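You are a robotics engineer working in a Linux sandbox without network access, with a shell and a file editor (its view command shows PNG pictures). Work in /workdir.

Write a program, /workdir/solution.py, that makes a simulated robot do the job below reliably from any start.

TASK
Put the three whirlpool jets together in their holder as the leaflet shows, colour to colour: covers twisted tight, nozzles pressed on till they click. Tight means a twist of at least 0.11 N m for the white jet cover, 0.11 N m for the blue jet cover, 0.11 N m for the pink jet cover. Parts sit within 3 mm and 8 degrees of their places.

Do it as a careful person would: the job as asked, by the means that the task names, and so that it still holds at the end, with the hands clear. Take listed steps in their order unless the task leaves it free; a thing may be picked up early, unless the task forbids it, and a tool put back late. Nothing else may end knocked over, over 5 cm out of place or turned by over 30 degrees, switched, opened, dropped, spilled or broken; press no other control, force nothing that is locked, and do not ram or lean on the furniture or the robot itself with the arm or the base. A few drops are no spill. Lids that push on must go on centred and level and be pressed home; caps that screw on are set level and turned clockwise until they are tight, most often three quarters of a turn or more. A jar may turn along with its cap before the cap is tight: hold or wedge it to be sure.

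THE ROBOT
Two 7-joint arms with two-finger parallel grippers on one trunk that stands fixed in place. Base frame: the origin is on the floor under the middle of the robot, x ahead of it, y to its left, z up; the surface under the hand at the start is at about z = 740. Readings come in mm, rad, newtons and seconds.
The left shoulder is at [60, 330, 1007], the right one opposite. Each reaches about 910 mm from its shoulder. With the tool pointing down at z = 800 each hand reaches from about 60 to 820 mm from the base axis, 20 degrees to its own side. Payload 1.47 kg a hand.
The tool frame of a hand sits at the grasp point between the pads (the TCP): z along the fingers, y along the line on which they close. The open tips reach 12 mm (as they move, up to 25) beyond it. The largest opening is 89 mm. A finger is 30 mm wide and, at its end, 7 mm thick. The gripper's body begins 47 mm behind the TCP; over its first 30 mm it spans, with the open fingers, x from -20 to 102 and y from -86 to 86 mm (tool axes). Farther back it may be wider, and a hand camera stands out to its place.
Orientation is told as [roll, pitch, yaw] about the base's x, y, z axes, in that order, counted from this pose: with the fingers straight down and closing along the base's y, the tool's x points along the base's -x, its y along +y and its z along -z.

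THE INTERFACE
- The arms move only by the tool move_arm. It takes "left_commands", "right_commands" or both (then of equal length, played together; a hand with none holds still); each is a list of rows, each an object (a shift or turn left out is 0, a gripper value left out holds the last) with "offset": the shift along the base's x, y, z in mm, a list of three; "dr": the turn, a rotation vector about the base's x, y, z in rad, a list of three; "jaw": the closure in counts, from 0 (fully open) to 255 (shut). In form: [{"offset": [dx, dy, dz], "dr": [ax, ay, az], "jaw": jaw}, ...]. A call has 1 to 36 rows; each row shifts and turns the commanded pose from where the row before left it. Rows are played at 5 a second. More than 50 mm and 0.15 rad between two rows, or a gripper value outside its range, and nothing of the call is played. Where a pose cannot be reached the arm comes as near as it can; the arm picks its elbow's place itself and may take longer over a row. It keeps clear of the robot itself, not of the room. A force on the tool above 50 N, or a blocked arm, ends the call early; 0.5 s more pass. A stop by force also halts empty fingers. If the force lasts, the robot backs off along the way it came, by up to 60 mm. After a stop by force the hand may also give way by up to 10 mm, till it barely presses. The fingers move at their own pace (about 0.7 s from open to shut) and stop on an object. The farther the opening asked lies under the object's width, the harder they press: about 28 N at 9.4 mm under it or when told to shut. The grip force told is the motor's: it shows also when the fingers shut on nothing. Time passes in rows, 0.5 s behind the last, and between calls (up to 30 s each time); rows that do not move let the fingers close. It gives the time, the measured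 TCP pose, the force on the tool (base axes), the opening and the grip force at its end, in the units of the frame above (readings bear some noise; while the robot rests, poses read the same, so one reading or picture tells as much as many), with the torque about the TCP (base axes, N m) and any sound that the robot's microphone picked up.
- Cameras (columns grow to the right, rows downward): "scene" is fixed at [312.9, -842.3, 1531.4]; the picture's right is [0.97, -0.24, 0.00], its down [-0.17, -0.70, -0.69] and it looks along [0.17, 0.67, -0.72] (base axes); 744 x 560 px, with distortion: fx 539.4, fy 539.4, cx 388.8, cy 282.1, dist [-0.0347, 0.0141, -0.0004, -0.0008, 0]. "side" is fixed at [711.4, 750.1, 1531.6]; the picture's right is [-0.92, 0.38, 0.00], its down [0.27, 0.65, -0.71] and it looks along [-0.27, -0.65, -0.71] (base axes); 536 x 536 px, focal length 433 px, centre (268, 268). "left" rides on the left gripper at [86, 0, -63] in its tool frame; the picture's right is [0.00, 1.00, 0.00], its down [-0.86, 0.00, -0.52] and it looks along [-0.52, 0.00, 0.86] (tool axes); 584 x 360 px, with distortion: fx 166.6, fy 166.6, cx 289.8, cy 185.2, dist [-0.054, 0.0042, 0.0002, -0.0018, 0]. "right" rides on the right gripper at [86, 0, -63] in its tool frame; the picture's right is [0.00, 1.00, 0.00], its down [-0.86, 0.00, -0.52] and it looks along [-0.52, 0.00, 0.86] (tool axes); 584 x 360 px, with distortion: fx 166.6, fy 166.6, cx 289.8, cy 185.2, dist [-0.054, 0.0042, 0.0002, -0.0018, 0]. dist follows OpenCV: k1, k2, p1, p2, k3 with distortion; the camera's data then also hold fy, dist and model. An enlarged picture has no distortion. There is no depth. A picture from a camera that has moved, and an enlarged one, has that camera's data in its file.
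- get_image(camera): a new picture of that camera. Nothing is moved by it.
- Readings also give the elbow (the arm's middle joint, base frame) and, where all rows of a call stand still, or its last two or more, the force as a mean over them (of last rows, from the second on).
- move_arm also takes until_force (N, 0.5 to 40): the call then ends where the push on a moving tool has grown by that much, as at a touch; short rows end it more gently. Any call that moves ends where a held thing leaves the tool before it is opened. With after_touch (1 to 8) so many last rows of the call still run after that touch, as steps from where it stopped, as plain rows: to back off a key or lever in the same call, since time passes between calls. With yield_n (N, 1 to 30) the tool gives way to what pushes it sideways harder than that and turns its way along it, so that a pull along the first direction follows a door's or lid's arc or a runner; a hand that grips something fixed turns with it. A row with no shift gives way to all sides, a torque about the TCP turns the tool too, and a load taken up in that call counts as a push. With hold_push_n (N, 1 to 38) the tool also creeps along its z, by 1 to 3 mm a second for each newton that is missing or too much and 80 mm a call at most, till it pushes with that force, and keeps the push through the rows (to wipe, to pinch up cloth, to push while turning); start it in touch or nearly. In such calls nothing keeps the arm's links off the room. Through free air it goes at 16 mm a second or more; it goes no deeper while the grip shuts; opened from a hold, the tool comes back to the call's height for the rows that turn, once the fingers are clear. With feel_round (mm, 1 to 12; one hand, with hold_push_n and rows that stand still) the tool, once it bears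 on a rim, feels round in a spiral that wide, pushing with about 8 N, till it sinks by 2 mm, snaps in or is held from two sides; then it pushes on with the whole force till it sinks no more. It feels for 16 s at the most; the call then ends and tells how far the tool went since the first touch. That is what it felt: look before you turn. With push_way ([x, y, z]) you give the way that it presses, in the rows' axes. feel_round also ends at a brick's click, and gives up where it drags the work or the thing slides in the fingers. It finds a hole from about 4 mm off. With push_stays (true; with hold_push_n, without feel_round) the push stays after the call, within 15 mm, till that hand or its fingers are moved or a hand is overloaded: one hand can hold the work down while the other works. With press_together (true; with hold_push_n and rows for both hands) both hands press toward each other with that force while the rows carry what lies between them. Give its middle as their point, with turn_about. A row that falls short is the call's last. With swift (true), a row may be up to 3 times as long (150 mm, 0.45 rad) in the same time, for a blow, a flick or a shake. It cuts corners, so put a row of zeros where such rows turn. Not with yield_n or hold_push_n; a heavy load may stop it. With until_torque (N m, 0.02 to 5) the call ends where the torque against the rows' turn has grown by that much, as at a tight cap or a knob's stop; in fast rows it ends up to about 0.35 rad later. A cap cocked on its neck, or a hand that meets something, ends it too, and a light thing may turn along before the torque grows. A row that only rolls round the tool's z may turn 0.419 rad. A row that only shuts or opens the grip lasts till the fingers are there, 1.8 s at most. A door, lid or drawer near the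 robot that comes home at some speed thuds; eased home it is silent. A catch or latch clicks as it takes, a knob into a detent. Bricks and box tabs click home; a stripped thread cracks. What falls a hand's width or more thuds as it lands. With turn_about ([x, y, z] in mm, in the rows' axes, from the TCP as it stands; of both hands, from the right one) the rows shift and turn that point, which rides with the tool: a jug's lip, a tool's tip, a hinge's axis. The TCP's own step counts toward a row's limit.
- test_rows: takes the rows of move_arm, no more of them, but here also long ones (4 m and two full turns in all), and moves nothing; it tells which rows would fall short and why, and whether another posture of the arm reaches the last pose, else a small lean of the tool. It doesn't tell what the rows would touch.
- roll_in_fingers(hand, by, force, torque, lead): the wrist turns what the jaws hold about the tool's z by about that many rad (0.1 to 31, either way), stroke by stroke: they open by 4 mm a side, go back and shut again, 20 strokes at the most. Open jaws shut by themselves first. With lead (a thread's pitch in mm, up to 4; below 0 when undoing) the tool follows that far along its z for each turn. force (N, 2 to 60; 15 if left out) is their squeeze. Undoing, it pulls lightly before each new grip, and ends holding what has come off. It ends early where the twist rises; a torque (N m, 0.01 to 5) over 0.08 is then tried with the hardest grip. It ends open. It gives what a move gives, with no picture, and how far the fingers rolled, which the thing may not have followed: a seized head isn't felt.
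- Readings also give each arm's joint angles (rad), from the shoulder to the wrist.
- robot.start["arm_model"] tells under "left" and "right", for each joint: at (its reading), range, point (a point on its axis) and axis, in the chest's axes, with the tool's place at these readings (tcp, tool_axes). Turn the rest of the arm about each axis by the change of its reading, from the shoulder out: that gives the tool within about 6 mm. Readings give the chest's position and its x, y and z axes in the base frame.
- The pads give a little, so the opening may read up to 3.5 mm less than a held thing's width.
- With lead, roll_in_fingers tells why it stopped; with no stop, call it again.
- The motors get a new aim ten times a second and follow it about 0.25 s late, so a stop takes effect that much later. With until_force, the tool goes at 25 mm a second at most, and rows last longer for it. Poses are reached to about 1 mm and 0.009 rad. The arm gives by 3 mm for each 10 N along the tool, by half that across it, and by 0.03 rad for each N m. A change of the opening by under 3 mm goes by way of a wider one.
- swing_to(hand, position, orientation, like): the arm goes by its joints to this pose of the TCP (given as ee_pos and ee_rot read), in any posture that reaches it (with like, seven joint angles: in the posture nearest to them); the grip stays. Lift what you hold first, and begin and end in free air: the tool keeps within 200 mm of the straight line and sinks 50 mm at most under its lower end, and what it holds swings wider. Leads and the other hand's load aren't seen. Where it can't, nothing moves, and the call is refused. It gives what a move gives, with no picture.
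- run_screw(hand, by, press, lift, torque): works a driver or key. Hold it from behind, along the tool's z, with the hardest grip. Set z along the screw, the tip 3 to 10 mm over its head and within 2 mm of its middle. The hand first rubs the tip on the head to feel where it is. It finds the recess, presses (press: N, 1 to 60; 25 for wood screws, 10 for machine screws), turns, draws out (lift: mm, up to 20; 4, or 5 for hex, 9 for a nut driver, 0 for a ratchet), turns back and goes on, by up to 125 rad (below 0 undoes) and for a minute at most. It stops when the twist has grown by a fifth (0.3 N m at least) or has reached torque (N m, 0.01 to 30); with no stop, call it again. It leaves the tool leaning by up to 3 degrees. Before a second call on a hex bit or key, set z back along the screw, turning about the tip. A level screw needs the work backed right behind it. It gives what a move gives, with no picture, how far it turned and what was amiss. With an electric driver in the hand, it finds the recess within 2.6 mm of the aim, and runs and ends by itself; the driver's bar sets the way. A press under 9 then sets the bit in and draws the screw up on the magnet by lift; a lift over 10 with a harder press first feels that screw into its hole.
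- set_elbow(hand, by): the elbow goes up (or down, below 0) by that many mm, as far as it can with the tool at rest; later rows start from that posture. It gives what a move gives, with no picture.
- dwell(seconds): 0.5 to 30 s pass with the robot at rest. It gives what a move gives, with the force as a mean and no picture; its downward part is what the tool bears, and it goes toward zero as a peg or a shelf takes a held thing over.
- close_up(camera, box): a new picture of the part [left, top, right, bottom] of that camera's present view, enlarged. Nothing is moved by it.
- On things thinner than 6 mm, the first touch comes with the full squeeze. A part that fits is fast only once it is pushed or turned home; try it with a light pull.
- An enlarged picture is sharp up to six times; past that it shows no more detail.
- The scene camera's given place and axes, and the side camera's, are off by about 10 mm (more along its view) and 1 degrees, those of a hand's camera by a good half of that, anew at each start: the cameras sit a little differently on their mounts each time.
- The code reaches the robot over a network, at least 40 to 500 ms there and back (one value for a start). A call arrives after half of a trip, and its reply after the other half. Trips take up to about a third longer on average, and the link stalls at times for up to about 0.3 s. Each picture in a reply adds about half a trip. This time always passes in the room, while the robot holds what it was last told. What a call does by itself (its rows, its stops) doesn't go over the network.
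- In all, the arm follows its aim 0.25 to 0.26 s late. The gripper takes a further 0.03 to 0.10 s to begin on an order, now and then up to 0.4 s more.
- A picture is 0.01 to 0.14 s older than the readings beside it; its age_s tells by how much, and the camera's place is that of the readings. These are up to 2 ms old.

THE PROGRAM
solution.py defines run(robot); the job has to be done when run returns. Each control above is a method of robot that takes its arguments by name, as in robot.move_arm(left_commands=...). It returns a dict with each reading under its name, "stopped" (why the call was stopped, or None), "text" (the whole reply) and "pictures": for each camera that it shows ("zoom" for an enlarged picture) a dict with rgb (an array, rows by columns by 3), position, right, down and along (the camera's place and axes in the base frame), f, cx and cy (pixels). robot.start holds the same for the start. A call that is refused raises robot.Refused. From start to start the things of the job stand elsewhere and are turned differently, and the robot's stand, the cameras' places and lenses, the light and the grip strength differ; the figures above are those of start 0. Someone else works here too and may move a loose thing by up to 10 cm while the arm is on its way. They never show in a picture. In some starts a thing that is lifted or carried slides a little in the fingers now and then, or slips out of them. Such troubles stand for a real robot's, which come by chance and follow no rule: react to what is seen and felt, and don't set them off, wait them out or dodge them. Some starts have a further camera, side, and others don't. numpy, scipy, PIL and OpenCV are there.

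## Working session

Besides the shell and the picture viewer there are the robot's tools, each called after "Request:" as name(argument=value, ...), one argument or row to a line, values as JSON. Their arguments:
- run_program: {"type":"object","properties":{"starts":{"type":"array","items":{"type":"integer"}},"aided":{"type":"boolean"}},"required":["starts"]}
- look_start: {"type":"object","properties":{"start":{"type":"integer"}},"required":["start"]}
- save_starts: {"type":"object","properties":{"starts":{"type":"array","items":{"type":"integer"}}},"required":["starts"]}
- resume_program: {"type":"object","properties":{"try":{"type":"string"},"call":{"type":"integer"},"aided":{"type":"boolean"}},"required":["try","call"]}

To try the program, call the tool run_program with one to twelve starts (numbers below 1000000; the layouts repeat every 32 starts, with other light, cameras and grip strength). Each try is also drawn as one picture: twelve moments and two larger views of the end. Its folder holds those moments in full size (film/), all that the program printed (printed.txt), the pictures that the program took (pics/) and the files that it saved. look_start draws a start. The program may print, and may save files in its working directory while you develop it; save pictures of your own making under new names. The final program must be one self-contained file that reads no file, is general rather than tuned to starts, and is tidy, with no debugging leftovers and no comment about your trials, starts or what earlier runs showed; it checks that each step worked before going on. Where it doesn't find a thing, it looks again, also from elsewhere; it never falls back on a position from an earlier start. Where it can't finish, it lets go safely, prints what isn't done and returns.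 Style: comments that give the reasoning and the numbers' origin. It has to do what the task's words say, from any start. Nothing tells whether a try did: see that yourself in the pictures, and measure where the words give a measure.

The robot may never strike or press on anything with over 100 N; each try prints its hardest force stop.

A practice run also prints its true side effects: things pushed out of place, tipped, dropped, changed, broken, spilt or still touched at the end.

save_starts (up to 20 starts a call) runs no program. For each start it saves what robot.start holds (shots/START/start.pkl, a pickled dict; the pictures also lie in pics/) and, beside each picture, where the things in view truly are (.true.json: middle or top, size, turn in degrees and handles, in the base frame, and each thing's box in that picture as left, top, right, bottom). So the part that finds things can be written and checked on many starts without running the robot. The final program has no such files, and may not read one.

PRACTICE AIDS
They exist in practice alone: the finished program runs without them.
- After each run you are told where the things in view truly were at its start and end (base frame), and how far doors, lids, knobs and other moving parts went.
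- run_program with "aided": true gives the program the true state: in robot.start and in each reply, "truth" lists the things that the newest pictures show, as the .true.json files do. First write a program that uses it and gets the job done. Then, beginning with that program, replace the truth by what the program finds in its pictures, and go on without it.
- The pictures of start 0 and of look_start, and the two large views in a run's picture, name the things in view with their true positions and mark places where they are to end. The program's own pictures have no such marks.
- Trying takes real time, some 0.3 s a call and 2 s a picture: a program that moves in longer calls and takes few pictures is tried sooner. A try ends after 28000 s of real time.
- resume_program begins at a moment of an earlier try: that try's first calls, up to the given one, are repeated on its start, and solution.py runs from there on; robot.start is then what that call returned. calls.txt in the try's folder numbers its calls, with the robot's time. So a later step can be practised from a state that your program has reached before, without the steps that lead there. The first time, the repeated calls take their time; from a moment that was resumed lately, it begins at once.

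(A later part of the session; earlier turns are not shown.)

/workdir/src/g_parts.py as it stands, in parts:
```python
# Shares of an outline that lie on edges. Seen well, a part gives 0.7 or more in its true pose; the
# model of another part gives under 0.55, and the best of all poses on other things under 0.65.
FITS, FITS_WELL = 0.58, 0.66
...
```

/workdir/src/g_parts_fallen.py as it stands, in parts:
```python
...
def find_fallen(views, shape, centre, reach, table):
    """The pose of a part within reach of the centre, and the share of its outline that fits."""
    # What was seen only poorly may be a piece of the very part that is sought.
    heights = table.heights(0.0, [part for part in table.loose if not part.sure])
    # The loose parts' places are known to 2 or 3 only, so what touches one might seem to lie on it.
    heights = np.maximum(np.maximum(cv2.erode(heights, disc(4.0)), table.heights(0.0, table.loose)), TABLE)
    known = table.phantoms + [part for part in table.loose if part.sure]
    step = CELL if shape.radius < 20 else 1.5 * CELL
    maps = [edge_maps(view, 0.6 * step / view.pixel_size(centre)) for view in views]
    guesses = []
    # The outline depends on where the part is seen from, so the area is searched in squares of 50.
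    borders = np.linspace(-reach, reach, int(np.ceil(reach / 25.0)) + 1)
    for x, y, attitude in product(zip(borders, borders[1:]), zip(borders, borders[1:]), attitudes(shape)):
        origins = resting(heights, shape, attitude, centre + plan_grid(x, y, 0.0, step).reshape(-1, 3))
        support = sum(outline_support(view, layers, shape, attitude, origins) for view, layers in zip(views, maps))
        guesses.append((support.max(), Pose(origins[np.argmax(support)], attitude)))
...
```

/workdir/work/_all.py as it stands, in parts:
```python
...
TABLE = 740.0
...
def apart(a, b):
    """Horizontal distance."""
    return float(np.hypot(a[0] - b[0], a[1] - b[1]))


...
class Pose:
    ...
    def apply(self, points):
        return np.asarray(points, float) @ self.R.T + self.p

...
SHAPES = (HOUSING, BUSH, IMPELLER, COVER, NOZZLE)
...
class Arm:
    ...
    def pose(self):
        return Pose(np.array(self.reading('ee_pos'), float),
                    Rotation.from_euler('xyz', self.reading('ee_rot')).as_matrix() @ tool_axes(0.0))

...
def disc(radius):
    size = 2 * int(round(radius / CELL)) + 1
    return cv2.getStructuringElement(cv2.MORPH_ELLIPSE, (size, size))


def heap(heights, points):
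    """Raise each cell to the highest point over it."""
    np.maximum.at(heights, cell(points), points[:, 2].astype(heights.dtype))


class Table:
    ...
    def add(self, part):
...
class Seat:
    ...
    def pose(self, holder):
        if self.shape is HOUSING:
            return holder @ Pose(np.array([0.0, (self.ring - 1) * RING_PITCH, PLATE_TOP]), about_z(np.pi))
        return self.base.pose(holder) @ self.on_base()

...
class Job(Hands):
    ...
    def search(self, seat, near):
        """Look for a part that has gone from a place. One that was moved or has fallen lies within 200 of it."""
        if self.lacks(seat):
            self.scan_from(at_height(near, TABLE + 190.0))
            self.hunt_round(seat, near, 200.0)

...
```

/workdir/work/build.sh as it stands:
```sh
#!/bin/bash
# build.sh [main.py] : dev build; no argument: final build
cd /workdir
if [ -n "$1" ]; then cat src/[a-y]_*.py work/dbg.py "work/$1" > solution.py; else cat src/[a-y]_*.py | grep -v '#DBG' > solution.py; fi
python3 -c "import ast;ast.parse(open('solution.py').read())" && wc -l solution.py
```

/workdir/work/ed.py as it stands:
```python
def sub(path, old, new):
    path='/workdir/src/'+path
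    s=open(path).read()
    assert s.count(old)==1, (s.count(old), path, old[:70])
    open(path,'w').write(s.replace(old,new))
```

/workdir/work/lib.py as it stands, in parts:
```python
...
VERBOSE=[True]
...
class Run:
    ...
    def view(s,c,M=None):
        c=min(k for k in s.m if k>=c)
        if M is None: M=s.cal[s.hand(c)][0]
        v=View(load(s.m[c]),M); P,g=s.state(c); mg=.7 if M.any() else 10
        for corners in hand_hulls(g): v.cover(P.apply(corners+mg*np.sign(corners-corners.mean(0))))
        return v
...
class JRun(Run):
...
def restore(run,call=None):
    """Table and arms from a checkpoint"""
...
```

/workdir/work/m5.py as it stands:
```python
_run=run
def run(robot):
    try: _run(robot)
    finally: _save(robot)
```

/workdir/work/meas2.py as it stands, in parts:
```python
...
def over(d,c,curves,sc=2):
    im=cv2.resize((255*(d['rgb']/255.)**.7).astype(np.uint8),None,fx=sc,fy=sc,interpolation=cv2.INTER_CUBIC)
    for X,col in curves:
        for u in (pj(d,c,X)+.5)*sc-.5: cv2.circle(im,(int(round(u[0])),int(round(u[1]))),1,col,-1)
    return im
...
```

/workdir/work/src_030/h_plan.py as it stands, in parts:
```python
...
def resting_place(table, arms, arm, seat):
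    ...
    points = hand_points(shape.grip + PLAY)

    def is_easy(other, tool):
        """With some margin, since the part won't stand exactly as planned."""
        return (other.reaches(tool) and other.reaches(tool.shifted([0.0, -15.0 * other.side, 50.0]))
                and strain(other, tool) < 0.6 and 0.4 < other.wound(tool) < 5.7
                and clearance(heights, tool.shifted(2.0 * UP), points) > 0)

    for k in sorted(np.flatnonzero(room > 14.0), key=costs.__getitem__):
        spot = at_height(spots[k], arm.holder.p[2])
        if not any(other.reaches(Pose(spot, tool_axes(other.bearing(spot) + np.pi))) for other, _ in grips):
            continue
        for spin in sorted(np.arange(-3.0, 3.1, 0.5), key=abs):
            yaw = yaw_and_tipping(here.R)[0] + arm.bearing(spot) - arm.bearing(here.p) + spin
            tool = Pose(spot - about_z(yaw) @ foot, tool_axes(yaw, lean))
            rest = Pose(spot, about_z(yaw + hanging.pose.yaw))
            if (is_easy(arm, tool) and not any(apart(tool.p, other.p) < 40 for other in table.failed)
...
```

```bash
cd /workdir/work && python3 - <<'E'
from ed import sub
sub('g_parts_fallen.py','''    # What was seen only poorly may be a piece of the very part that is sought.
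    heights = table.heights(0.0, [part for part in table.loose if not part.sure])
    # The loose parts' places are known to 2 or 3 only, so what touches one might seem to lie on it.
    heights = np.maximum(np.maximum(cv2.erode(heights, disc(4.0)), table.heights(0.0, table.loose)), TABLE)
    known = table.phantoms + [part for part in table.loose if part.sure]
''','''    heights, known = np.maximum(table.heights(0.0, table.loose), TABLE), list(table.phantoms)
    # What was seen only poorly may be a piece of the very part that is sought. The other loose parts
    # count without their outer 3: their places may be that far off, and what touches one doesn't lie on it.
    for part in table.loose:
        if part.sure:
            points = part.shape.surface
            heap(heights, part.pose.apply(points[np.hypot(points[:, 0], points[:, 1]) < part.shape.radius - 3.0]))
            known.append(part)
''')
E
cat > t49.py <<'E'
# replays all first hunts of m16 runs offline
from lib import *
import re
VERBOSE[0]=False
for run in sys.argv[1:]:
    R=JRun(run); pics=[]; cp=None; done=set(); gone=None
    for l in open(R.dir+'/debug.txt'):
        if l.startswith('====='): cp=int(l.split()[-1]); gone=None
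        if l.startswith('GRASP') and gone is None: gone=np.array(eval(re.search(r'\[.*?\]',l).group()))
        if ' pic close_up' in l: pics.append(int(l.split()[0][1:]))
        if l.startswith('HUNT') and pics[-1] not in done:
            done.add(pics[-1]); T,link=restore(run,cp); views=[R.view(c) for c in pics[-3:]]
            T.loose=[p for p in T.loose if apart(p.middle,gone)>5]
            sh=[s for s in SHAPES if s.name==l.split()[1]][0]; c=np.array(eval(re.search(r'\[.*?\]',l).group()))
            p,s=find_fallen(views,sh,c,float(l.split()[-2]),T); print(run,sh.name,c,'was',l.split()[-1],'now',round(s,3),flush=True)
E
(python3 t49.py 033_start130 > o1 &  python3 t49.py 033_start110 033_start109 > o2; wait); cat o1 o2
```

```text
033_start130 bush [473.9  237.41 755.  ] was 0.559 now 0.656
033_start130 bush [438. 274. 755.] was 0.574 now 0.585
033_start130 bush [386. 206. 755.] was 0.886 now 0.886
033_start130 nozzle [473.9  237.41 755.  ] was 0.515 now 0.448
033_start130 nozzle [322. 114. 755.] was 0.931 now 0.931
033_start130 bush [ 480. -250.  755.] was 0.814 now 0.814
033_start130 nozzle [ 773.94 -393.16  755.  ] was 0.452 now 0.448
033_start130 nozzle [ 746. -558.  755.] was 0.971 now 0.971
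033_start130 bush [434.   2. 755.] was 0.89 now 0.89
033_start130 bush [472. -18. 755.] was 0.928 now 0.928
033_start130 nozzle [ 433.22 -202.78  755.  ] was 0.938 now 0.938
033_start130 nozzle [456. -96. 755.] was 0.929 now 0.929
033_start130 bush [406.  46. 755.] was 0.559 now 0.5
033_start130 bush [400. 134. 755.] was 0.9 now 0.9
033_start110 nozzle [ 732. -352.  755.] was 0.959 now 0.959
033_start110 nozzle [ 694. -322.  755.] was 0.976 now 0.976
033_start110 nozzle [ 500.94 -510.42  755.  ] was 0.46 now 0.455
033_start110 nozzle [ 488. -412.  755.] was 0.985 now 0.985
033_start110 nozzle [ 432.85 -286.62  755.  ] was 0.498 now 0.482
033_start110 nozzle [ 476. -316.  755.] was 0.382 now 0.379
033_start110 nozzle [ 462. -330.  755.] was 0.453 now 0.379
033_start110 nozzle [ 546. -276.  755.] was 0.92 now 0.92
033_start110 nozzle [ 544. -308.  755.] was 0.936 now 0.936
033_start109 bush [632. 466. 755.] was 0.965 now 0.965
033_start109 nozzle [ 432. -576.  755.] was 0.987 now 0.987
033_start109 nozzle [490. 340. 755.] was 0.991 now 0.991
```

```bash
cd /workdir/work && sed -e 's/^            p,s=find_fallen.*/            p,s=find_fallen(views,sh,c,float(l.split()[-2]),T); print(p.p,p.tilt,s); ims+=[cv2.getRectSubPix(over(v,[(p,sh.round_edges(p.inverse().apply(v.camera.p)),(255,0,0))],2),(300,300),tuple(2*v.project(p.p))) for v in views]\n            if len(ims)==6: tile(ims,3); sys.exit()/' -e 's/^VERBOSE\[0\]=False/VERBOSE[0]=False; ims=[]/' t49.py > t50.py && python3 t50.py 033_start130
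```

```text
[504.87509117 231.44613968 766.29221053] 1.1056488701237916 0.6555555555555556
[437.20824099 274.75435517 747.30189186] 1.6483432327183802 0.5846153846153846
```

View /workdir/work/a.png

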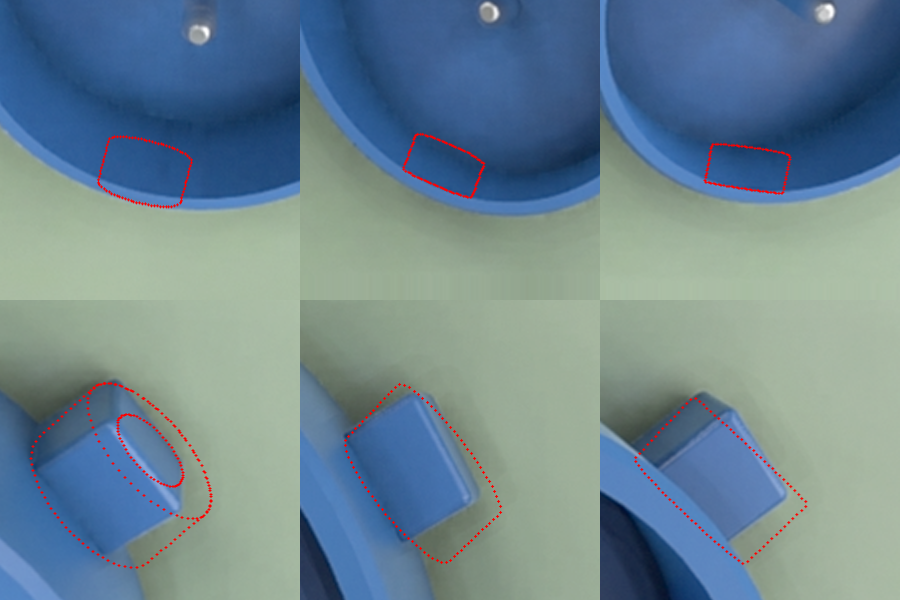

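```bash
cd /workdir/work && python3 - <<'E'
from ed import sub
sub('g_parts.py','and the best of all poses on other things under 0.65.','and the best of all poses on other things under 0.66.')
E
cd .. && bash work/build.sh m5.py
```

```text
2293 solution.py
```

Request:
run_program(
  starts=[99,128,129,132,135,137,141,142],
)

```text
start 99: the program ran to its end; ended at 1266 s after 791 calls; force stops 0; side effects: none; picture: runs/034_start99/film.png
truly, at the start (base frame, mm): white jet housing middle [335.0, 388.0, 756.0], turned -174.0 degrees; ceramic bush middle [618.0, 282.0, 744.0], turned -27.0 degrees; impeller middle [431.0, 262.0, 752.0], turned 14.0 degrees; blue jet housing middle [394.0, 75.0, 756.0], turned 130.0 degrees; ceramic bush middle [403.0, -67.0, 744.0], turned -79.0 degrees; impeller middle [682.0, 9.0, 752.0], turned 82.0 degrees; pink jet housing middle [629.0, 431.0, 756.0], turned -128.0 degrees; ceramic bush middle [761.0, -127.0, 744.0], turned 10.0 degrees; impeller middle [755.0, 203.0, 752.0], turned -113.0 degrees; white jet cover middle [727.0, -409.0, 756.0], turned 1.0 degrees; white nozzle middle [646.0, -244.0, 749.0], turned -115.0 degrees; white nozzle middle [711.0, 127.0, 749.0], turned 165.0 degrees; blue jet cover middle [429.0, -487.0, 756.0], turned 120.0 degrees; blue nozzle middle [757.0, -296.0, 749.0], turned 13.0 degrees; blue nozzle middle [737.0, -75.0, 749.0], turned 22.0 degrees; pink jet cover middle [327.0, -164.0, 756.0], turned -130.0 degrees
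truly, at the end (base frame, mm): white jet housing middle [546.0, 125.0, 764.0], turned -89.0 degrees; ceramic bush middle [551.0, 124.0, 756.0], turned -48.0 degrees; impeller middle [551.0, 124.0, 772.0], turned -11.0 degrees; blue jet housing middle [546.0, 0.0, 764.0], turned -90.0 degrees; ceramic bush middle [551.0, -126.0, 756.0], turned -100.0 degrees; impeller middle [550.0, -126.0, 772.0], turned 141.0 degrees; pink jet housing middle [546.0, -126.0, 764.0], turned -91.0 degrees; ceramic bush middle [550.0, 0.0, 756.0], turned 10.0 degrees; impeller middle [550.0, 0.0, 772.0], turned -133.0 degrees; white jet cover middle [551.0, 125.0, 784.0], turned -90.0 degrees; white nozzle middle [551.0, 91.0, 789.0], turned 5.0 degrees; white nozzle middle [550.0, 159.0, 789.0], turned 46.0 degrees; blue jet cover middle [550.0, 0.0, 784.0], turned 89.0 degrees; blue nozzle middle [551.0, 34.0, 789.0], turned 87.0 degrees; blue nozzle middle [550.0, -34.0, 789.0], turned 141.0 degrees; pink jet cover middle [550.0, -126.0, 784.0], turned 90.0 degrees
224 s: the housing has shifted in the fingers.
237 s: the left arm finds no way back to its usual posture.
753 s: the cover has shifted in the fingers.
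1066 s: the nozzle is not on its seat.
All three jets are put together.

start 128: the program ran to its end; ended at 1382 s after 757 calls; force stops 0; side effects: none; picture: runs/034_start128/film.png
truly, at the start (base frame, mm): white jet housing middle [459.0, 445.0, 756.0], turned 57.0 degrees; ceramic bush middle [564.0, 181.0, 744.0], turned -5.0 degrees; impeller middle [725.0, 182.0, 752.0], turned -102.0 degrees; blue jet housing middle [410.0, 284.0, 756.0], turned -88.0 degrees; ceramic bush middle [846.0, 159.0, 744.0], turned -105.0 degrees; impeller middle [663.0, 110.0, 752.0], turned 0.0 degrees; pink jet housing middle [654.0, 354.0, 756.0], turned -103.0 degrees; ceramic bush middle [403.0, -103.0, 744.0], turned 85.0 degrees; impeller middle [653.0, -34.0, 752.0], turned -134.0 degrees; white jet cover middle [647.0, -533.0, 756.0], turned -125.0 degrees; white nozzle middle [743.0, -265.0, 749.0], turned -133.0 degrees; white nozzle middle [434.0, 52.0, 749.0], turned 46.0 degrees; blue jet cover middle [420.0, -478.0, 756.0], turned 122.0 degrees; blue nozzle middle [418.0, -189.0, 749.0], turned 35.0 degrees; blue nozzle middle [739.0, 46.0, 749.0], turned -12.0 degrees; pink jet cover middle [578.0, -304.0, 756.0], turned 33.0 degrees
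truly, at the end (base frame, mm): white jet housing middle [546.0, 75.0, 764.0], turned -90.0 degrees; ceramic bush middle [550.0, 75.0, 756.0], turned 1.0 degrees; impeller middle [550.0, -50.0, 772.0], turned -102.0 degrees; blue jet housing middle [546.0, -50.0, 764.0], turned -90.0 degrees; ceramic bush middle [550.0, -50.0, 756.0], turned -131.0 degrees; impeller middle [551.0, 75.0, 772.0], turned 14.0 degrees; pink jet housing middle [546.0, -176.0, 764.0], turned -90.0 degrees; ceramic bush middle [550.0, -176.0, 756.0], turned 64.0 degrees; impeller middle [550.0, -176.0, 772.0], turned -149.0 degrees; white jet cover middle [550.0, 75.0, 784.0], turned 91.0 degrees; white nozzle middle [551.0, 41.0, 789.0], turned -165.0 degrees; white nozzle middle [550.0, 109.0, 789.0], turned 151.0 degrees; blue jet cover middle [550.0, -50.0, 784.0], turned 91.0 degrees; blue nozzle middle [550.0, -16.0, 789.0], turned -172.0 degrees; blue nozzle middle [551.0, -84.0, 789.0], turned 32.0 degrees; pink jet cover middle [550.0, -176.0, 784.0], turned -89.0 degrees
256 s: the right hand did not get through: stopped in row 5 (right hand): the held thing left the tool; the commanded pose is now the measured one.
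321 s: the housing has shifted in the fingers.
432 s: the housing has shifted in the fingers.
671 s: the left hand did not get through: stopped in row 5 (left hand): the held thing left the tool; the commanded pose is now the measured one.
844 s: the cover has shifted in the fingers.
All three jets are put together.

start 129: the program ran to its end; ended at 1272 s after 728 calls; force stops 0; side effects: none; picture: runs/034_start129/film.png
truly, at the start (base frame, mm): white jet housing middle [533.0, 327.0, 756.0], turned 167.0 degrees; ceramic bush middle [829.0, 104.0, 744.0], turned -94.0 degrees; impeller middle [450.0, -118.0, 752.0], turned 26.0 degrees; blue jet housing middle [729.0, 85.0, 756.0], turned -132.0 degrees; ceramic bush middle [749.0, -216.0, 744.0], turned 64.0 degrees; impeller middle [487.0, -22.0, 752.0], turned -146.0 degrees; pink jet housing middle [665.0, 301.0, 756.0], turned -70.0 degrees; ceramic bush middle [730.0, 200.0, 744.0], turned -169.0 degrees; impeller middle [797.0, 236.0, 752.0], turned 3.0 degrees; white jet cover middle [753.0, -471.0, 756.0], turned -179.0 degrees; white nozzle middle [662.0, -303.0, 749.0], turned 98.0 degrees; white nozzle middle [618.0, -352.0, 749.0], turned 40.0 degrees; blue jet cover middle [444.0, -529.0, 756.0], turned 43.0 degrees; blue nozzle middle [736.0, -39.0, 749.0], turned 175.0 degrees; blue nozzle middle [695.0, -53.0, 749.0], turned 151.0 degrees; pink jet cover middle [436.0, -346.0, 756.0], turned 54.0 degrees
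truly, at the end (base frame, mm): white jet housing middle [596.0, 74.0, 764.0], turned -90.0 degrees; ceramic bush middle [601.0, -50.0, 756.0], turned -114.0 degrees; impeller middle [601.0, -176.0, 772.0], turned 2.0 degrees; blue jet housing middle [596.0, -50.0, 764.0], turned -90.0 degrees; ceramic bush middle [601.0, -176.0, 756.0], turned 63.0 degrees; impeller middle [600.0, 74.0, 772.0], turned -125.0 degrees; pink jet housing middle [596.0, -176.0, 764.0], turned -91.0 degrees; ceramic bush middle [601.0, 74.0, 756.0], turned 169.0 degrees; impeller middle [601.0, -50.0, 772.0], turned 62.0 degrees; white jet cover middle [601.0, 74.0, 784.0], turned 90.0 degrees; white nozzle middle [600.0, 108.0, 789.0], turned 20.0 degrees; white nozzle middle [601.0, 40.0, 789.0], turned 174.0 degrees; blue jet cover middle [601.0, -50.0, 784.0], turned -91.0 degrees; blue nozzle middle [600.0, -84.0, 789.0], turned 85.0 degrees; blue nozzle middle [601.0, -16.0, 789.0], turned 77.0 degrees; pink jet cover middle [601.0, -176.0, 784.0], turned 89.0 degrees
566 s: the impeller has shifted in the fingers.
All three jets are put together.

start 132: the program ran to its end; ended at 1047 s after 662 calls; force stops 0; side effects: none; picture: runs/034_start132/film.png
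truly, at the start (base frame, mm): white jet housing middle [567.0, 473.0, 756.0], turned 107.0 degrees; ceramic bush middle [668.0, -68.0, 744.0], turned -179.0 degrees; impeller middle [446.0, 62.0, 752.0], turned -67.0 degrees; blue jet housing middle [443.0, 333.0, 756.0], turned 107.0 degrees; ceramic bush middle [443.0, 173.0, 744.0], turned 88.0 degrees; impeller middle [655.0, 57.0, 752.0], turned -155.0 degrees; pink jet housing middle [703.0, 356.0, 756.0], turned 13.0 degrees; ceramic bush middle [782.0, 238.0, 744.0], turned 67.0 degrees; impeller middle [691.0, 220.0, 752.0], turned -167.0 degrees; white jet cover middle [647.0, -392.0, 756.0], turned 78.0 degrees; white nozzle middle [748.0, -279.0, 749.0], turned -176.0 degrees; white nozzle middle [685.0, -131.0, 749.0], turned 16.0 degrees; blue jet cover middle [483.0, -466.0, 756.0], turned 157.0 degrees; blue nozzle middle [714.0, -71.0, 749.0], turned -171.0 degrees; blue nozzle middle [688.0, -241.0, 749.0], turned -82.0 degrees; pink jet cover middle [331.0, -240.0, 756.0], turned -4.0 degrees
truly, at the end (base frame, mm): white jet housing middle [546.0, 125.0, 764.0], turned -90.0 degrees; ceramic bush middle [550.0, -125.0, 756.0], turned -175.0 degrees; impeller middle [551.0, 125.0, 772.0], turned -48.0 degrees; blue jet housing middle [546.0, 0.0, 764.0], turned -90.0 degrees; ceramic bush middle [551.0, 125.0, 756.0], turned 86.0 degrees; impeller middle [551.0, -125.0, 772.0], turned -136.0 degrees; pink jet housing middle [546.0, -125.0, 764.0], turned -90.0 degrees; ceramic bush middle [551.0, -1.0, 756.0], turned 66.0 degrees; impeller middle [551.0, -1.0, 772.0], turned 171.0 degrees; white jet cover middle [551.0, 125.0, 784.0], turned -90.0 degrees; white nozzle middle [551.0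, 91.0, 789.0], turned -55.0 degrees; white nozzle middle [551.0, 159.0, 789.0], turned -59.0 degrees; blue jet cover middle [551.0, 0.0, 784.0], turned 90.0 degrees; blue nozzle middle [551.0, -34.0, 789.0], turned 101.0 degrees; blue nozzle middle [550.0, 34.0, 789.0], turned 69.0 degrees; pink jet cover middle [551.0, -125.0, 784.0], turned -90.0 degrees
All three jets are put together.

start 135: the program ran to its end; ended at 1114 s after 736 calls; force stops 0; side effects: none; picture: runs/034_start135/film.png
truly, at the start (base frame, mm): white jet housing middle [492.0, 421.0, 756.0], turned 71.0 degrees; ceramic bush middle [426.0, -54.0, 744.0], turned 107.0 degrees; impeller middle [741.0, 136.0, 752.0], turned 139.0 degrees; blue jet housing middle [375.0, 133.0, 756.0], turned 48.0 degrees; ceramic bush middle [660.0, -219.0, 744.0], turned 146.0 degrees; impeller middle [601.0, 144.0, 752.0], turned -106.0 degrees; pink jet housing middle [766.0, 294.0, 756.0], turned 46.0 degrees; ceramic bush middle [655.0, -35.0, 744.0], turned 121.0 degrees; impeller middle [716.0, 40.0, 752.0], turned 59.0 degrees; white jet cover middle [765.0, -404.0, 756.0], turned -175.0 degrees; white nozzle middle [405.0, -177.0, 749.0], turned -25.0 degrees; white nozzle middle [353.0, -173.0, 749.0], turned -149.0 degrees; blue jet cover middle [538.0, -535.0, 756.0], turned -44.0 degrees; blue nozzle middle [676.0, -382.0, 749.0], turned 99.0 degrees; blue nozzle middle [743.0, -211.0, 749.0], turned 128.0 degrees; pink jet cover middle [482.0, -395.0, 756.0], turned -4.0 degrees
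truly, at the end (base frame, mm): white jet housing middle [546.0, 25.0, 764.0], turned -90.0 degrees; ceramic bush middle [550.0, 25.0, 756.0], turned 108.0 degrees; impeller middle [551.0, -101.0, 772.0], turned -160.0 degrees; blue jet housing middle [546.0, -100.0, 764.0], turned -89.0 degrees; ceramic bush middle [551.0, -225.0, 756.0], turned 145.0 degrees; impeller middle [550.0, 25.0, 772.0], turned -125.0 degrees; pink jet housing middle [546.0, -225.0, 764.0], turned -90.0 degrees; ceramic bush middle [551.0, -100.0, 756.0], turned 121.0 degrees; impeller middle [551.0, -225.0, 772.0], turned 41.0 degrees; white jet cover middle [550.0, 25.0, 784.0], turned 91.0 degrees; white nozzle middle [550.0, 59.0, 789.0], turned 156.0 degrees; white nozzle middle [551.0, -9.0, 789.0], turned 46.0 degrees; blue jet cover middle [551.0, -100.0, 784.0], turned -89.0 degrees; blue nozzle middle [550.0, -66.0, 789.0], turned -96.0 degrees; blue nozzle middle [551.0, -134.0, 789.0], turned 172.0 degrees; pink jet cover middle [551.0, -225.0, 784.0], turned -89.0 degrees
260 s: the housing has shifted in the fingers.
492 s: the impeller is not seen where it was.
666 s: the right hand did not get through: stopped in row 6 (right hand): the held thing left the tool; the commanded pose is now the measured one.
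700 s: the cover has shifted in the fingers.
All three jets are put together.

start 137: the program ran to its end; ended at 1109 s after 708 calls; force stops 0; side effects: none; picture: runs/034_start137/film.png
truly, at the start (base frame, mm): white jet housing middle [547.0, 497.0, 756.0], turned 45.0 degrees; ceramic bush middle [648.0, -105.0, 744.0], turned 41.0 degrees; impeller middle [673.0, 274.0, 752.0], turned -177.0 degrees; blue jet housing middle [550.0, 302.0, 756.0], turned 173.0 degrees; ceramic bush middle [653.0, -197.0, 744.0], turned -148.0 degrees; impeller middle [374.0, -18.0, 752.0], turned -98.0 degrees; pink jet housing middle [682.0, 411.0, 756.0], turned 180.0 degrees; ceramic bush middle [789.0, 317.0, 744.0], turned -7.0 degrees; impeller middle [840.0, 255.0, 752.0], turned -34.0 degrees; white jet cover middle [654.0, -298.0, 756.0], turned -132.0 degrees; white nozzle middle [849.0, -334.0, 749.0], turned 50.0 degrees; white nozzle middle [740.0, -154.0, 749.0], turned -57.0 degrees; blue jet cover middle [588.0, -469.0, 756.0], turned 51.0 degrees; blue nozzle middle [716.0, 77.0, 749.0], turned 137.0 degrees; blue nozzle middle [645.0, 17.0, 749.0], turned 118.0 degrees; pink jet cover middle [462.0, -307.0, 756.0], turned 43.0 degrees
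truly, at the end (base frame, mm): white jet housing middle [545.0, 125.0, 764.0], turned -89.0 degrees; ceramic bush middle [550.0, 125.0, 756.0], turned -2.0 degrees; impeller middle [550.0, 126.0, 772.0], turned 162.0 degrees; blue jet housing middle [546.0, 0.0, 764.0], turned -89.0 degrees; ceramic bush middle [550.0, -125.0, 756.0], turned -128.0 degrees; impeller middle [550.0, -125.0, 772.0], turned -122.0 degrees; pink jet housing middle [546.0, -125.0, 764.0], turned -90.0 degrees; ceramic bush middle [550.0, 0.0, 756.0], turned -4.0 degrees; impeller middle [550.0, 0.0, 772.0], turned -72.0 degrees; white jet cover middle [550.0, 125.0, 784.0], turned 92.0 degrees; white nozzle middle [551.0, 91.0, 789.0], turned -70.0 degrees; white nozzle middle [549.0, 159.0, 789.0], turned -86.0 degrees; blue jet cover middle [551.0, 0.0, 784.0], turned 90.0 degrees; blue nozzle middle [551.0, -34.0, 789.0], turned -148.0 degrees; blue nozzle middle [550.0, 34.0, 789.0], turned -104.0 degrees; pink jet cover middle [550.0, -125.0, 784.0], turned -91.0 degrees
All three jets are put together.

start 141: the program ran to its end; ended at 1184 s after 739 calls; force stops 0; side effects: none; picture: runs/034_start141/film.png
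truly, at the start (base frame, mm): white jet housing middle [707.0, 451.0, 756.0], turned 9.0 degrees; ceramic bush middle [692.0, -24.0, 744.0], turned -34.0 degrees; impeller middle [572.0, 296.0, 752.0], turned 86.0 degrees; blue jet housing middle [403.0, 327.0, 756.0], turned 137.0 degrees; ceramic bush middle [744.0, -21.0, 744.0], turned -34.0 degrees; impeller middle [639.0, 214.0, 752.0], turned 22.0 degrees; pink jet housing middle [842.0, 296.0, 756.0], turned 39.0 degrees; ceramic bush middle [774.0, -125.0, 744.0], turned 76.0 degrees; impeller middle [457.0, 120.0, 752.0], turned -44.0 degrees; white jet cover middle [722.0, -425.0, 756.0], turned -30.0 degrees; white nozzle middle [722.0, -253.0, 749.0], turned -155.0 degrees; white nozzle middle [718.0, 121.0, 749.0], turned -80.0 degrees; blue jet cover middle [530.0, -559.0, 756.0], turned -69.0 degrees; blue nozzle middle [431.0, -80.0, 749.0], turned -18.0 degrees; blue nozzle middle [829.0, -101.0, 749.0], turned 28.0 degrees; pink jet cover middle [430.0, -359.0, 756.0], turned 121.0 degrees
truly, at the end (base frame, mm): white jet housing middle [596.0, 75.0, 764.0], turned -91.0 degrees; ceramic bush middle [600.0, 74.0, 756.0], turned -15.0 degrees; impeller middle [601.0, -51.0, 772.0], turned 125.0 degrees; blue jet housing middle [596.0, -51.0, 764.0], turned -90.0 degrees; ceramic bush middle [600.0, -51.0, 756.0], turned -14.0 degrees; impeller middle [600.0, -175.0, 772.0], turned -40.0 degrees; pink jet housing middle [596.0, -176.0, 764.0], turned -91.0 degrees; ceramic bush middle [600.0, -175.0, 756.0], turned 9.0 degrees; impeller middle [601.0, 74.0, 772.0], turned -46.0 degrees; white jet cover middle [601.0, 75.0, 784.0], turned -90.0 degrees; white nozzle middle [601.0, 41.0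, 789.0], turned -36.0 degrees; white nozzle middle [601.0, 109.0, 789.0], turned 161.0 degrees; blue jet cover middle [600.0, -51.0, 784.0], turned 90.0 degrees; blue nozzle middle [600.0, -17.0, 789.0], turned 134.0 degrees; blue nozzle middle [601.0, -85.0, 789.0], turned -93.0 degrees; pink jet cover middle [600.0, -176.0, 784.0], turned 90.0 degrees
All three jets are put together.

start 142: the program ran to its end; ended at 1291 s after 754 calls; force stops 0; side effects: none; picture: runs/034_start142/film.png
truly, at the start (base frame, mm): white jet housing middle [564.0, 462.0, 756.0], turned 79.0 degrees; ceramic bush middle [724.0, -92.0, 744.0], turned -86.0 degrees; impeller middle [690.0, 211.0, 752.0], turned 177.0 degrees; blue jet housing middle [483.0, 250.0, 756.0], turned 59.0 degrees; ceramic bush middle [771.0, -147.0, 744.0], turned -67.0 degrees; impeller middle [707.0, 130.0, 752.0], turned 152.0 degrees; pink jet housing middle [647.0, 321.0, 756.0], turned -54.0 degrees; ceramic bush middle [391.0, 14.0, 744.0], turned 103.0 degrees; impeller middle [770.0, 251.0, 752.0], turned -157.0 degrees; white jet cover middle [800.0, -373.0, 756.0], turned 130.0 degrees; white nozzle middle [702.0, -139.0, 749.0], turned 4.0 degrees; white nozzle middle [708.0, -249.0, 749.0], turned -177.0 degrees; blue jet cover middle [501.0, -511.0, 756.0], turned 89.0 degrees; blue nozzle middle [466.0, 37.0, 749.0], turned -14.0 degrees; blue nozzle middle [435.0, -69.0, 749.0], turned -22.0 degrees; pink jet cover middle [434.0, -288.0, 756.0], turned -93.0 degrees
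truly, at the end (base frame, mm): white jet housing middle [596.0, 75.0, 764.0], turned -91.0 degrees; ceramic bush middle [600.0, -174.0, 756.0], turned -87.0 degrees; impeller middle [601.0, 75.0, 772.0], turned 159.0 degrees; blue jet housing middle [596.0, -50.0, 764.0], turned -90.0 degrees; ceramic bush middle [600.0, -50.0, 756.0], turned -88.0 degrees; impeller middle [600.0, -174.0, 772.0], turned 111.0 degrees; pink jet housing middle [596.0, -175.0, 764.0], turned -90.0 degrees; ceramic bush middle [601.0, 75.0, 756.0], turned 120.0 degrees; impeller middle [600.0, -50.0, 772.0], turned -97.0 degrees; white jet cover middle [601.0, 75.0, 784.0], turned -91.0 degrees; white nozzle middle [600.0, 41.0, 789.0], turned 107.0 degrees; white nozzle middle [601.0, 109.0, 789.0], turned 106.0 degrees; blue jet cover middle [600.0, -50.0, 784.0], turned 90.0 degrees; blue nozzle middle [600.0, -16.0, 789.0], turned 122.0 degrees; blue nozzle middle [600.0, -84.0, 789.0], turned -171.0 degrees; pink jet cover middle [600.0, -175.0, 784.0], turned -89.0 degrees
297 s: the left hand did not get through: stopped in row 13 (left hand): the held thing left the tool; the commanded pose is now the measured one.
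All three jets are put together.
```

```bash
cd /workdir; for s in 99 128 129 132 135 137 141 142; do echo $s snaps $(grep -c "^SUNK.*snap" runs/034_start$s/debug.txt) twist $(grep "^TWIST" runs/034_start$s/debug.txt | awk '{printf "%s/%s ",$(NF-1),$NF}') untangle $(grep -c UNTANGLE runs/034_start$s/debug.txt); done; n=$(grep -n "finds no way" runs/034_start99/debug.txt | cut -d: -f1); sed -n "$((n-14)),$((n+14))p" runs/034_start99/debug.txt | cut -c1-190; grep -n -i "refus" runs/034_start99/calls.txt | head
```

```text
99 snaps 6 twist 3.169/0.202 3.157/-0.099 3.171/-0.296 untangle 2
128 snaps 6 twist 3.164/-0.4 3.17/0.006 3.166/-0.897 untangle 1
129 snaps 6 twist 3.155/-0.091 3.171/-0.151 3.163/0.305 untangle 0
132 snaps 6 twist 3.165/-0.2 3.174/-0.087 3.162/-0.52 untangle 0
135 snaps 6 twist 3.15/-0.008 3.174/0.004 3.162/-1.127 untangle 0
137 snaps 6 twist 3.153/0.106 3.175/-0.099 3.169/-0.097 untangle 0
141 snaps 6 twist 3.159/0.197 3.168/-0.102 3.169/-0.281 untangle 0
142 snaps 6 twist 3.171/0.195 3.167/-0.104 3.169/0.0 untangle 0
   yaw housing 0.748
   yaw housing 0.725
   yaw housing 0.63
   yaw housing 0.714
FREE housing 0.97 [0.07, 0.29, 5.16] [-0.0, -0.0, -0.0]
SLID 5.35 0.006
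TROUBLE the housing has shifted in the fingers
  #186 t226 l n1  p[547.9, -126.3, 809.9] r[0.007, 0.002, 0.792] F[-0.34, -0.33, -0.3] M-0.02 gap 5.8/28 j7 -1.22 
  #187 t228 l n9  p[548.6, -127.6, 854.8] r[0.007, 0.002, 0.792] F[-0.5, 0.8, -0.5] M0.02 gap 5.8/28 j7 -1.25 
REST [276.09, -16.0, 739.96] lean/tilt/fall 0.0 0.006 0.0
  #188 t232 l n14  p[274.3, -18.6, 809.0] r[0.008, 0.003, 0.538] F[-0.8, -0.1, -0.7] M-0.01 gap 5.8/27 j7 -0.98 
  #189 t234 l n7  p[275.5, -18.3, 980.5] r[0.008, 0.003, 0.538] F[0.2, 0.0, -0.7] M0.02 gap 5.8/27 j7 -1.09 
  #190 t237 l n14  p[450.1, 281.6, 980.1] r[0.008, 0.003, 0.538] F[-0.1, -0.1, -1.2] M0.02 gap 5.8/27 j7 -1.70 
UNTANGLE [-1.407, 1.103, 2.028, 2.183, -0.929, 1.641, -1.695]
TROUBLE the left arm finds no way back to its usual posture
  #191 t238 l n1  p[449.9, 281.2, 980.1] r[0.008, 0.003, 0.538] F[0.42, -0.17, -0.63] M-0.01 gap 5.8/27 j7 -1.69 
  #192 t241 l n9  p[449.2, 279.6, 1024.7] r[0.008, 0.003, 0.538] F[-0.1, 0.6, -0.5] M0.01 gap 5.8/27 j7 -1.71 
REST [324.08, 207.97, 739.96] lean/tilt/fall 0.0 0.006 0.0
  #193 t242 l n2  p[450.8, 279.8, 980.2] r[0.0, 0.0, 0.536] F[-0.4, -0.1, -0.7] M-0.01 gap 5.8/27 j7 -1.70 
UNTANGLE [-1.407, 1.101, 2.028, 2.187, -0.93, 1.632, -1.695]
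  #194 t246 l n0 {'hand': 'left', 'position': [450.0, 280.0, 980.0], 'orientation': [0.0, 0.0, 0.8724580920975945], 'like': [0.1275419079024055, 0.0, 0.0, 2.0, 0.0, 1.2, -2.141592653589793]}
  #195 t249 l n12  p[324.4, 207.7, 809.9] r[-0.005, 0.002, 0.232] F[-0.6, -0.4, -0.2] M0.0 gap 5.8/26 j7 -2.44 
  #196 t253 l n21 {'until_force': 4.0} p[324.3, 207.7, 788.1] r[-0.005, 0.0, 0.232] F[0.9, 0.0, -0.3] M-0.02 gap 5.8/27 j7 -2.45 stopped in row 17 (left hand): the force on the tool changed 
SET [324.72, 207.87, 743.75] 3.796
  #197 t254 l n1  p[324.3, 207.7, 788.0] r[-0.005, 0.0, 0.232] F[-0.03, -0.03, 0.21] M0.0 gap 16.0/0 j7 -2.45 
  #198 t256 l n6  p[323.6, 207.5, 815.5] r[-0.005, 0.0, 0.232] F[0.8, -0.6, 0.4] M-0.02 gap 16.0/0 j7 -2.44 
FOUND housing 0 [324.72, 207.87, 739.71] 148.349 0.0 True
GRASP left housing [324.72, 207.87, 739.71] yaw/tip 0.233 [0.0, -0.0, 0.0] wound 0.665 stretch 216.253 cost 2.264 gap 19.5 False
  #199 t257 l n3  p[324.4, 208.2, 806.1] r[0.002, -0.004, 0.232] F[-0.27, -0.16, 0.32] M-0.01 gap 88.8/0 j7 -2.43 
```

```bash
cd /workdir && for r in runs/033_* runs/034_*; do awk -v r=$r '/^  #[0-9]+ t/{last=$0} /^(REST|GRASP|SET|HELD|TROUBLE|HUNT)/{ctx=substr($0,1,70)} /^UNTANGLE/{match(last,/gap [0-9.]+\/[0-9]+/); print r, substr(last,RSTART,RLENGTH), $4,$6, "|", ctx}' $r/debug.txt; done
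```

```text
runs/033_start109 gap 88.9/0 2.089, -0.565, | 
runs/033_start109 gap 26.5/0 0.155, 1.408, | SET [609.17, 384.09, 745.89] -0.431
runs/033_start109 gap 28.7/0 0.222, 1.463, | SET [542.56, -323.31, 745.83] 0.667
runs/033_start109 gap 88.6/0 -2.623, 0.171, | SET [542.61, 207.85, 745.73] -0.682
runs/033_start110 gap 28.2/0 0.541, 1.606, | SET [495.19, -384.7, 745.31] 0.715
runs/033_start110 gap 28.5/0 2.745, -1.625, | SET [540.28, -306.23, 752.46] 0.897
runs/033_start110 gap 88.8/0 2.072, -0.616, | SET [542.84, -304.53, 745.71] 1.102
runs/033_start130 gap 24.7/0 -0.152, -1.44, | SET [450.41, 125.91, 745.91] -0.408
runs/033_start130 gap 28.5/0 -0.695, -2.196, | SET [414.57, 33.63, 746.8] -0.304
runs/033_start130 gap 27.5/0 0.445, 1.567, | SET [656.17, -352.36, 745.49] 0.827
runs/033_start130 gap 88.6/0 2.016, -0.834, | SET [467.81, -18.63, 745.89] 0.723
runs/033_start130 gap 88.6/0 -2.733, 0.098, | SET [444.32, -93.31, 751.97] 0.527
runs/033_start130 gap 88.5/0 -2.735, 0.091, | SET [444.96, -98.13, 747.5] 0.335
runs/033_start130 gap 24.6/0 -0.689, -1.663, | SET [450.01, 95.92, 745.42] -0.208
runs/034_start128 gap 88.8/0 0.965, 0.422, | GRASP left housing [414.49, 283.02, 740.34] yaw/tip -0.578 [0.0, -0.0,
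runs/034_start99 gap 5.8/27 2.028, -0.929, | REST [276.09, -16.0, 739.96] lean/tilt/fall 0.0 0.006 0.0
runs/034_start99 gap 5.8/27 2.028, -0.93, | REST [324.08, 207.97, 739.96] lean/tilt/fall 0.0 0.006 0.0
```

```bash
cd /workdir && n=$(grep -n "UNTANGLE" runs/034_start128/debug.txt | cut -d: -f1); sed -n "$((n-12)),$((n+4))p" runs/034_start128/debug.txt | cut -c1-230; cat work/t46.py
```

```text
  #237 t377 r n4  p[550.6, -174.8, 831.8] r[-0.003, -0.005, -0.26] F[-0.4, 0.2, -0.1] M0.02 gap 88.9/0 j7 -2.58 
  #238 t379 r n0 {'seconds': 0.5} p[550.5, -174.8, 831.6] r[-0.003, -0.005, -0.26] F[-0.01, 0.08, 0.04] M0.0 gap 88.9/0 j7 -2.58 
  #239 pic close_up
   yaw housing 0.879
SEE housing 0.907 moved [0.58, -0.35, 0.0] yaw -0.326 ring 0 0
===== housing 1 0 239
GRASP left housing [414.49, 283.02, 740.34] yaw/tip -0.578 [0.0, -0.0, 0.0] wound 5.837 stretch 282.263 cost 5.101 gap 19.5 False
  #240 t382 r n11  p[336.5, -428.3, 958.1] r[0.002, -0.001, -0.803] F[-0.36, -0.42, 0.16] M0.0 gap 88.9/0 j7 -2.51 
  #241 t390 l n36  p[418.4, 278.7, 809.5] r[-0.003, 0.0, -0.578] F[0.1, 0.1, -0.3] M0.0 gap 88.8/0 j7 2.39 
  #242 t392 l n2  p[418.3, 279.1, 809.5] r[-0.004, -0.002, -0.581] F[0.01, 0.32, 0.25] M0.0 gap 88.8/0 j7 2.39 
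  #243 t394 l n7  p[416.2, 281.8, 980.6] r[-0.002, -0.004, -0.579] F[0.3, 0.1, -0.5] M0.02 gap 88.8/0 j7 2.28 
  #244 t395 l n2  p[451.8, 278.1, 979.7] r[-0.004, 0.0, -0.581] F[0.7, -0.7, 0.2] M-0.01 gap 88.8/0 j7 2.33 
UNTANGLE [-0.977, -0.483, 0.965, 2.25, 0.422, 1.215, 2.334]
  #245 t397 l n0 {'hand': 'left', 'position': [450.0, 280.0, 980.0], 'orientation': [0.0, 0.0, -1.4109471211379943], 'like': [0.12776181395840813, 0.0, 0.0, 2.0, 0.0, 1.2, 1.8584073464102069]} p[449.9, 279.9, 979.5] r[0.002, 0.002
  #246 t399 l n8  p[416.5, 283.8, 808.8] r[-0.002, -0.001, -0.576] F[0.18, 0.01, -0.74] M0.01 gap 88.8/0 j7 2.66 
  #247 t401 r n0 {'seconds': 0.5} p[336.8, -428.0, 958.1] r[0.002, -0.001, -0.803] F[-0.19, -0.11, 0.16] M-0.03 gap 88.9/0 j7 -2.51 
  #248 pic close_up
import sys; sys.path.insert(0,'/workdir/work')
from lib import *
def show(run,a,b,h):
    s,log=pickle.load(open('/workdir/runs/%s/log.pkl'%run,'rb'))
    for i in range(a-1,b):
        l=log[i]
        if h+'_commands' in l[1] or l[0]=='swing_to': print(i+1,np.round(l[2][h+'_ee_pos']).tolist(),np.round(l[2][h+'_ee_rot'],2).tolist(),np.round(l[2][h+'_joint angles'],2).tolist(),np.round(l[2][h+'_elbow']).tolist())
    return s
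s=show('029_start98',368,384,'right'); print(s['arm_model']['right']['range'])
print(); show('029_start106',750,766,'right')
print(); show('029_start106',1100,1122,'left')
# statistics: how often is j5 large or j6 small, and with what lean?
import collections
for f in sorted(glob.glob('/workdir/runs/02[0-9]*/log.pkl')):
    s,log=pickle.load(open(f,'rb')); n=0; bad=[]
    for i,l in enumerate(log):
        for h in('left','right'):
            if h+'_commands' in l[1]:
                j=l[2][h+'_joint angles']
                if abs(j[4])>1.3 or j[5]<0.15: bad.append((i+1,round(l[2][h+'_ee_rot'][1],2),round(j[2],1),round(j[4],1),round(j[5],2)))
    if bad: print(f.split('/')[-2],len(bad),bad[::max(1,len(bad)//5)][:6])
```

```bash
cd /workdir/work && python3 - <<'E'
from ed import sub
sub('h_plan.py','''    for k in sorted(np.flatnonzero(room > 14.0), key=costs.__getitem__):''','''    # Nearer to the robot than 320 the arm folds up so far that its shoulder may flip over.
    for k in sorted(np.flatnonzero((room > 14.0) & (spots[:, 0] > 320.0)), key=costs.__getitem__):''')
E
cp -r ../src src_035; cd .. && bash work/build.sh && python3 work/lint.py; awk 'length>120' solution.py; grep -nE "dbg|_LOG|open\(|pickle|truth" solution.py
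```

```text
2240 solution.py
unused def run
```

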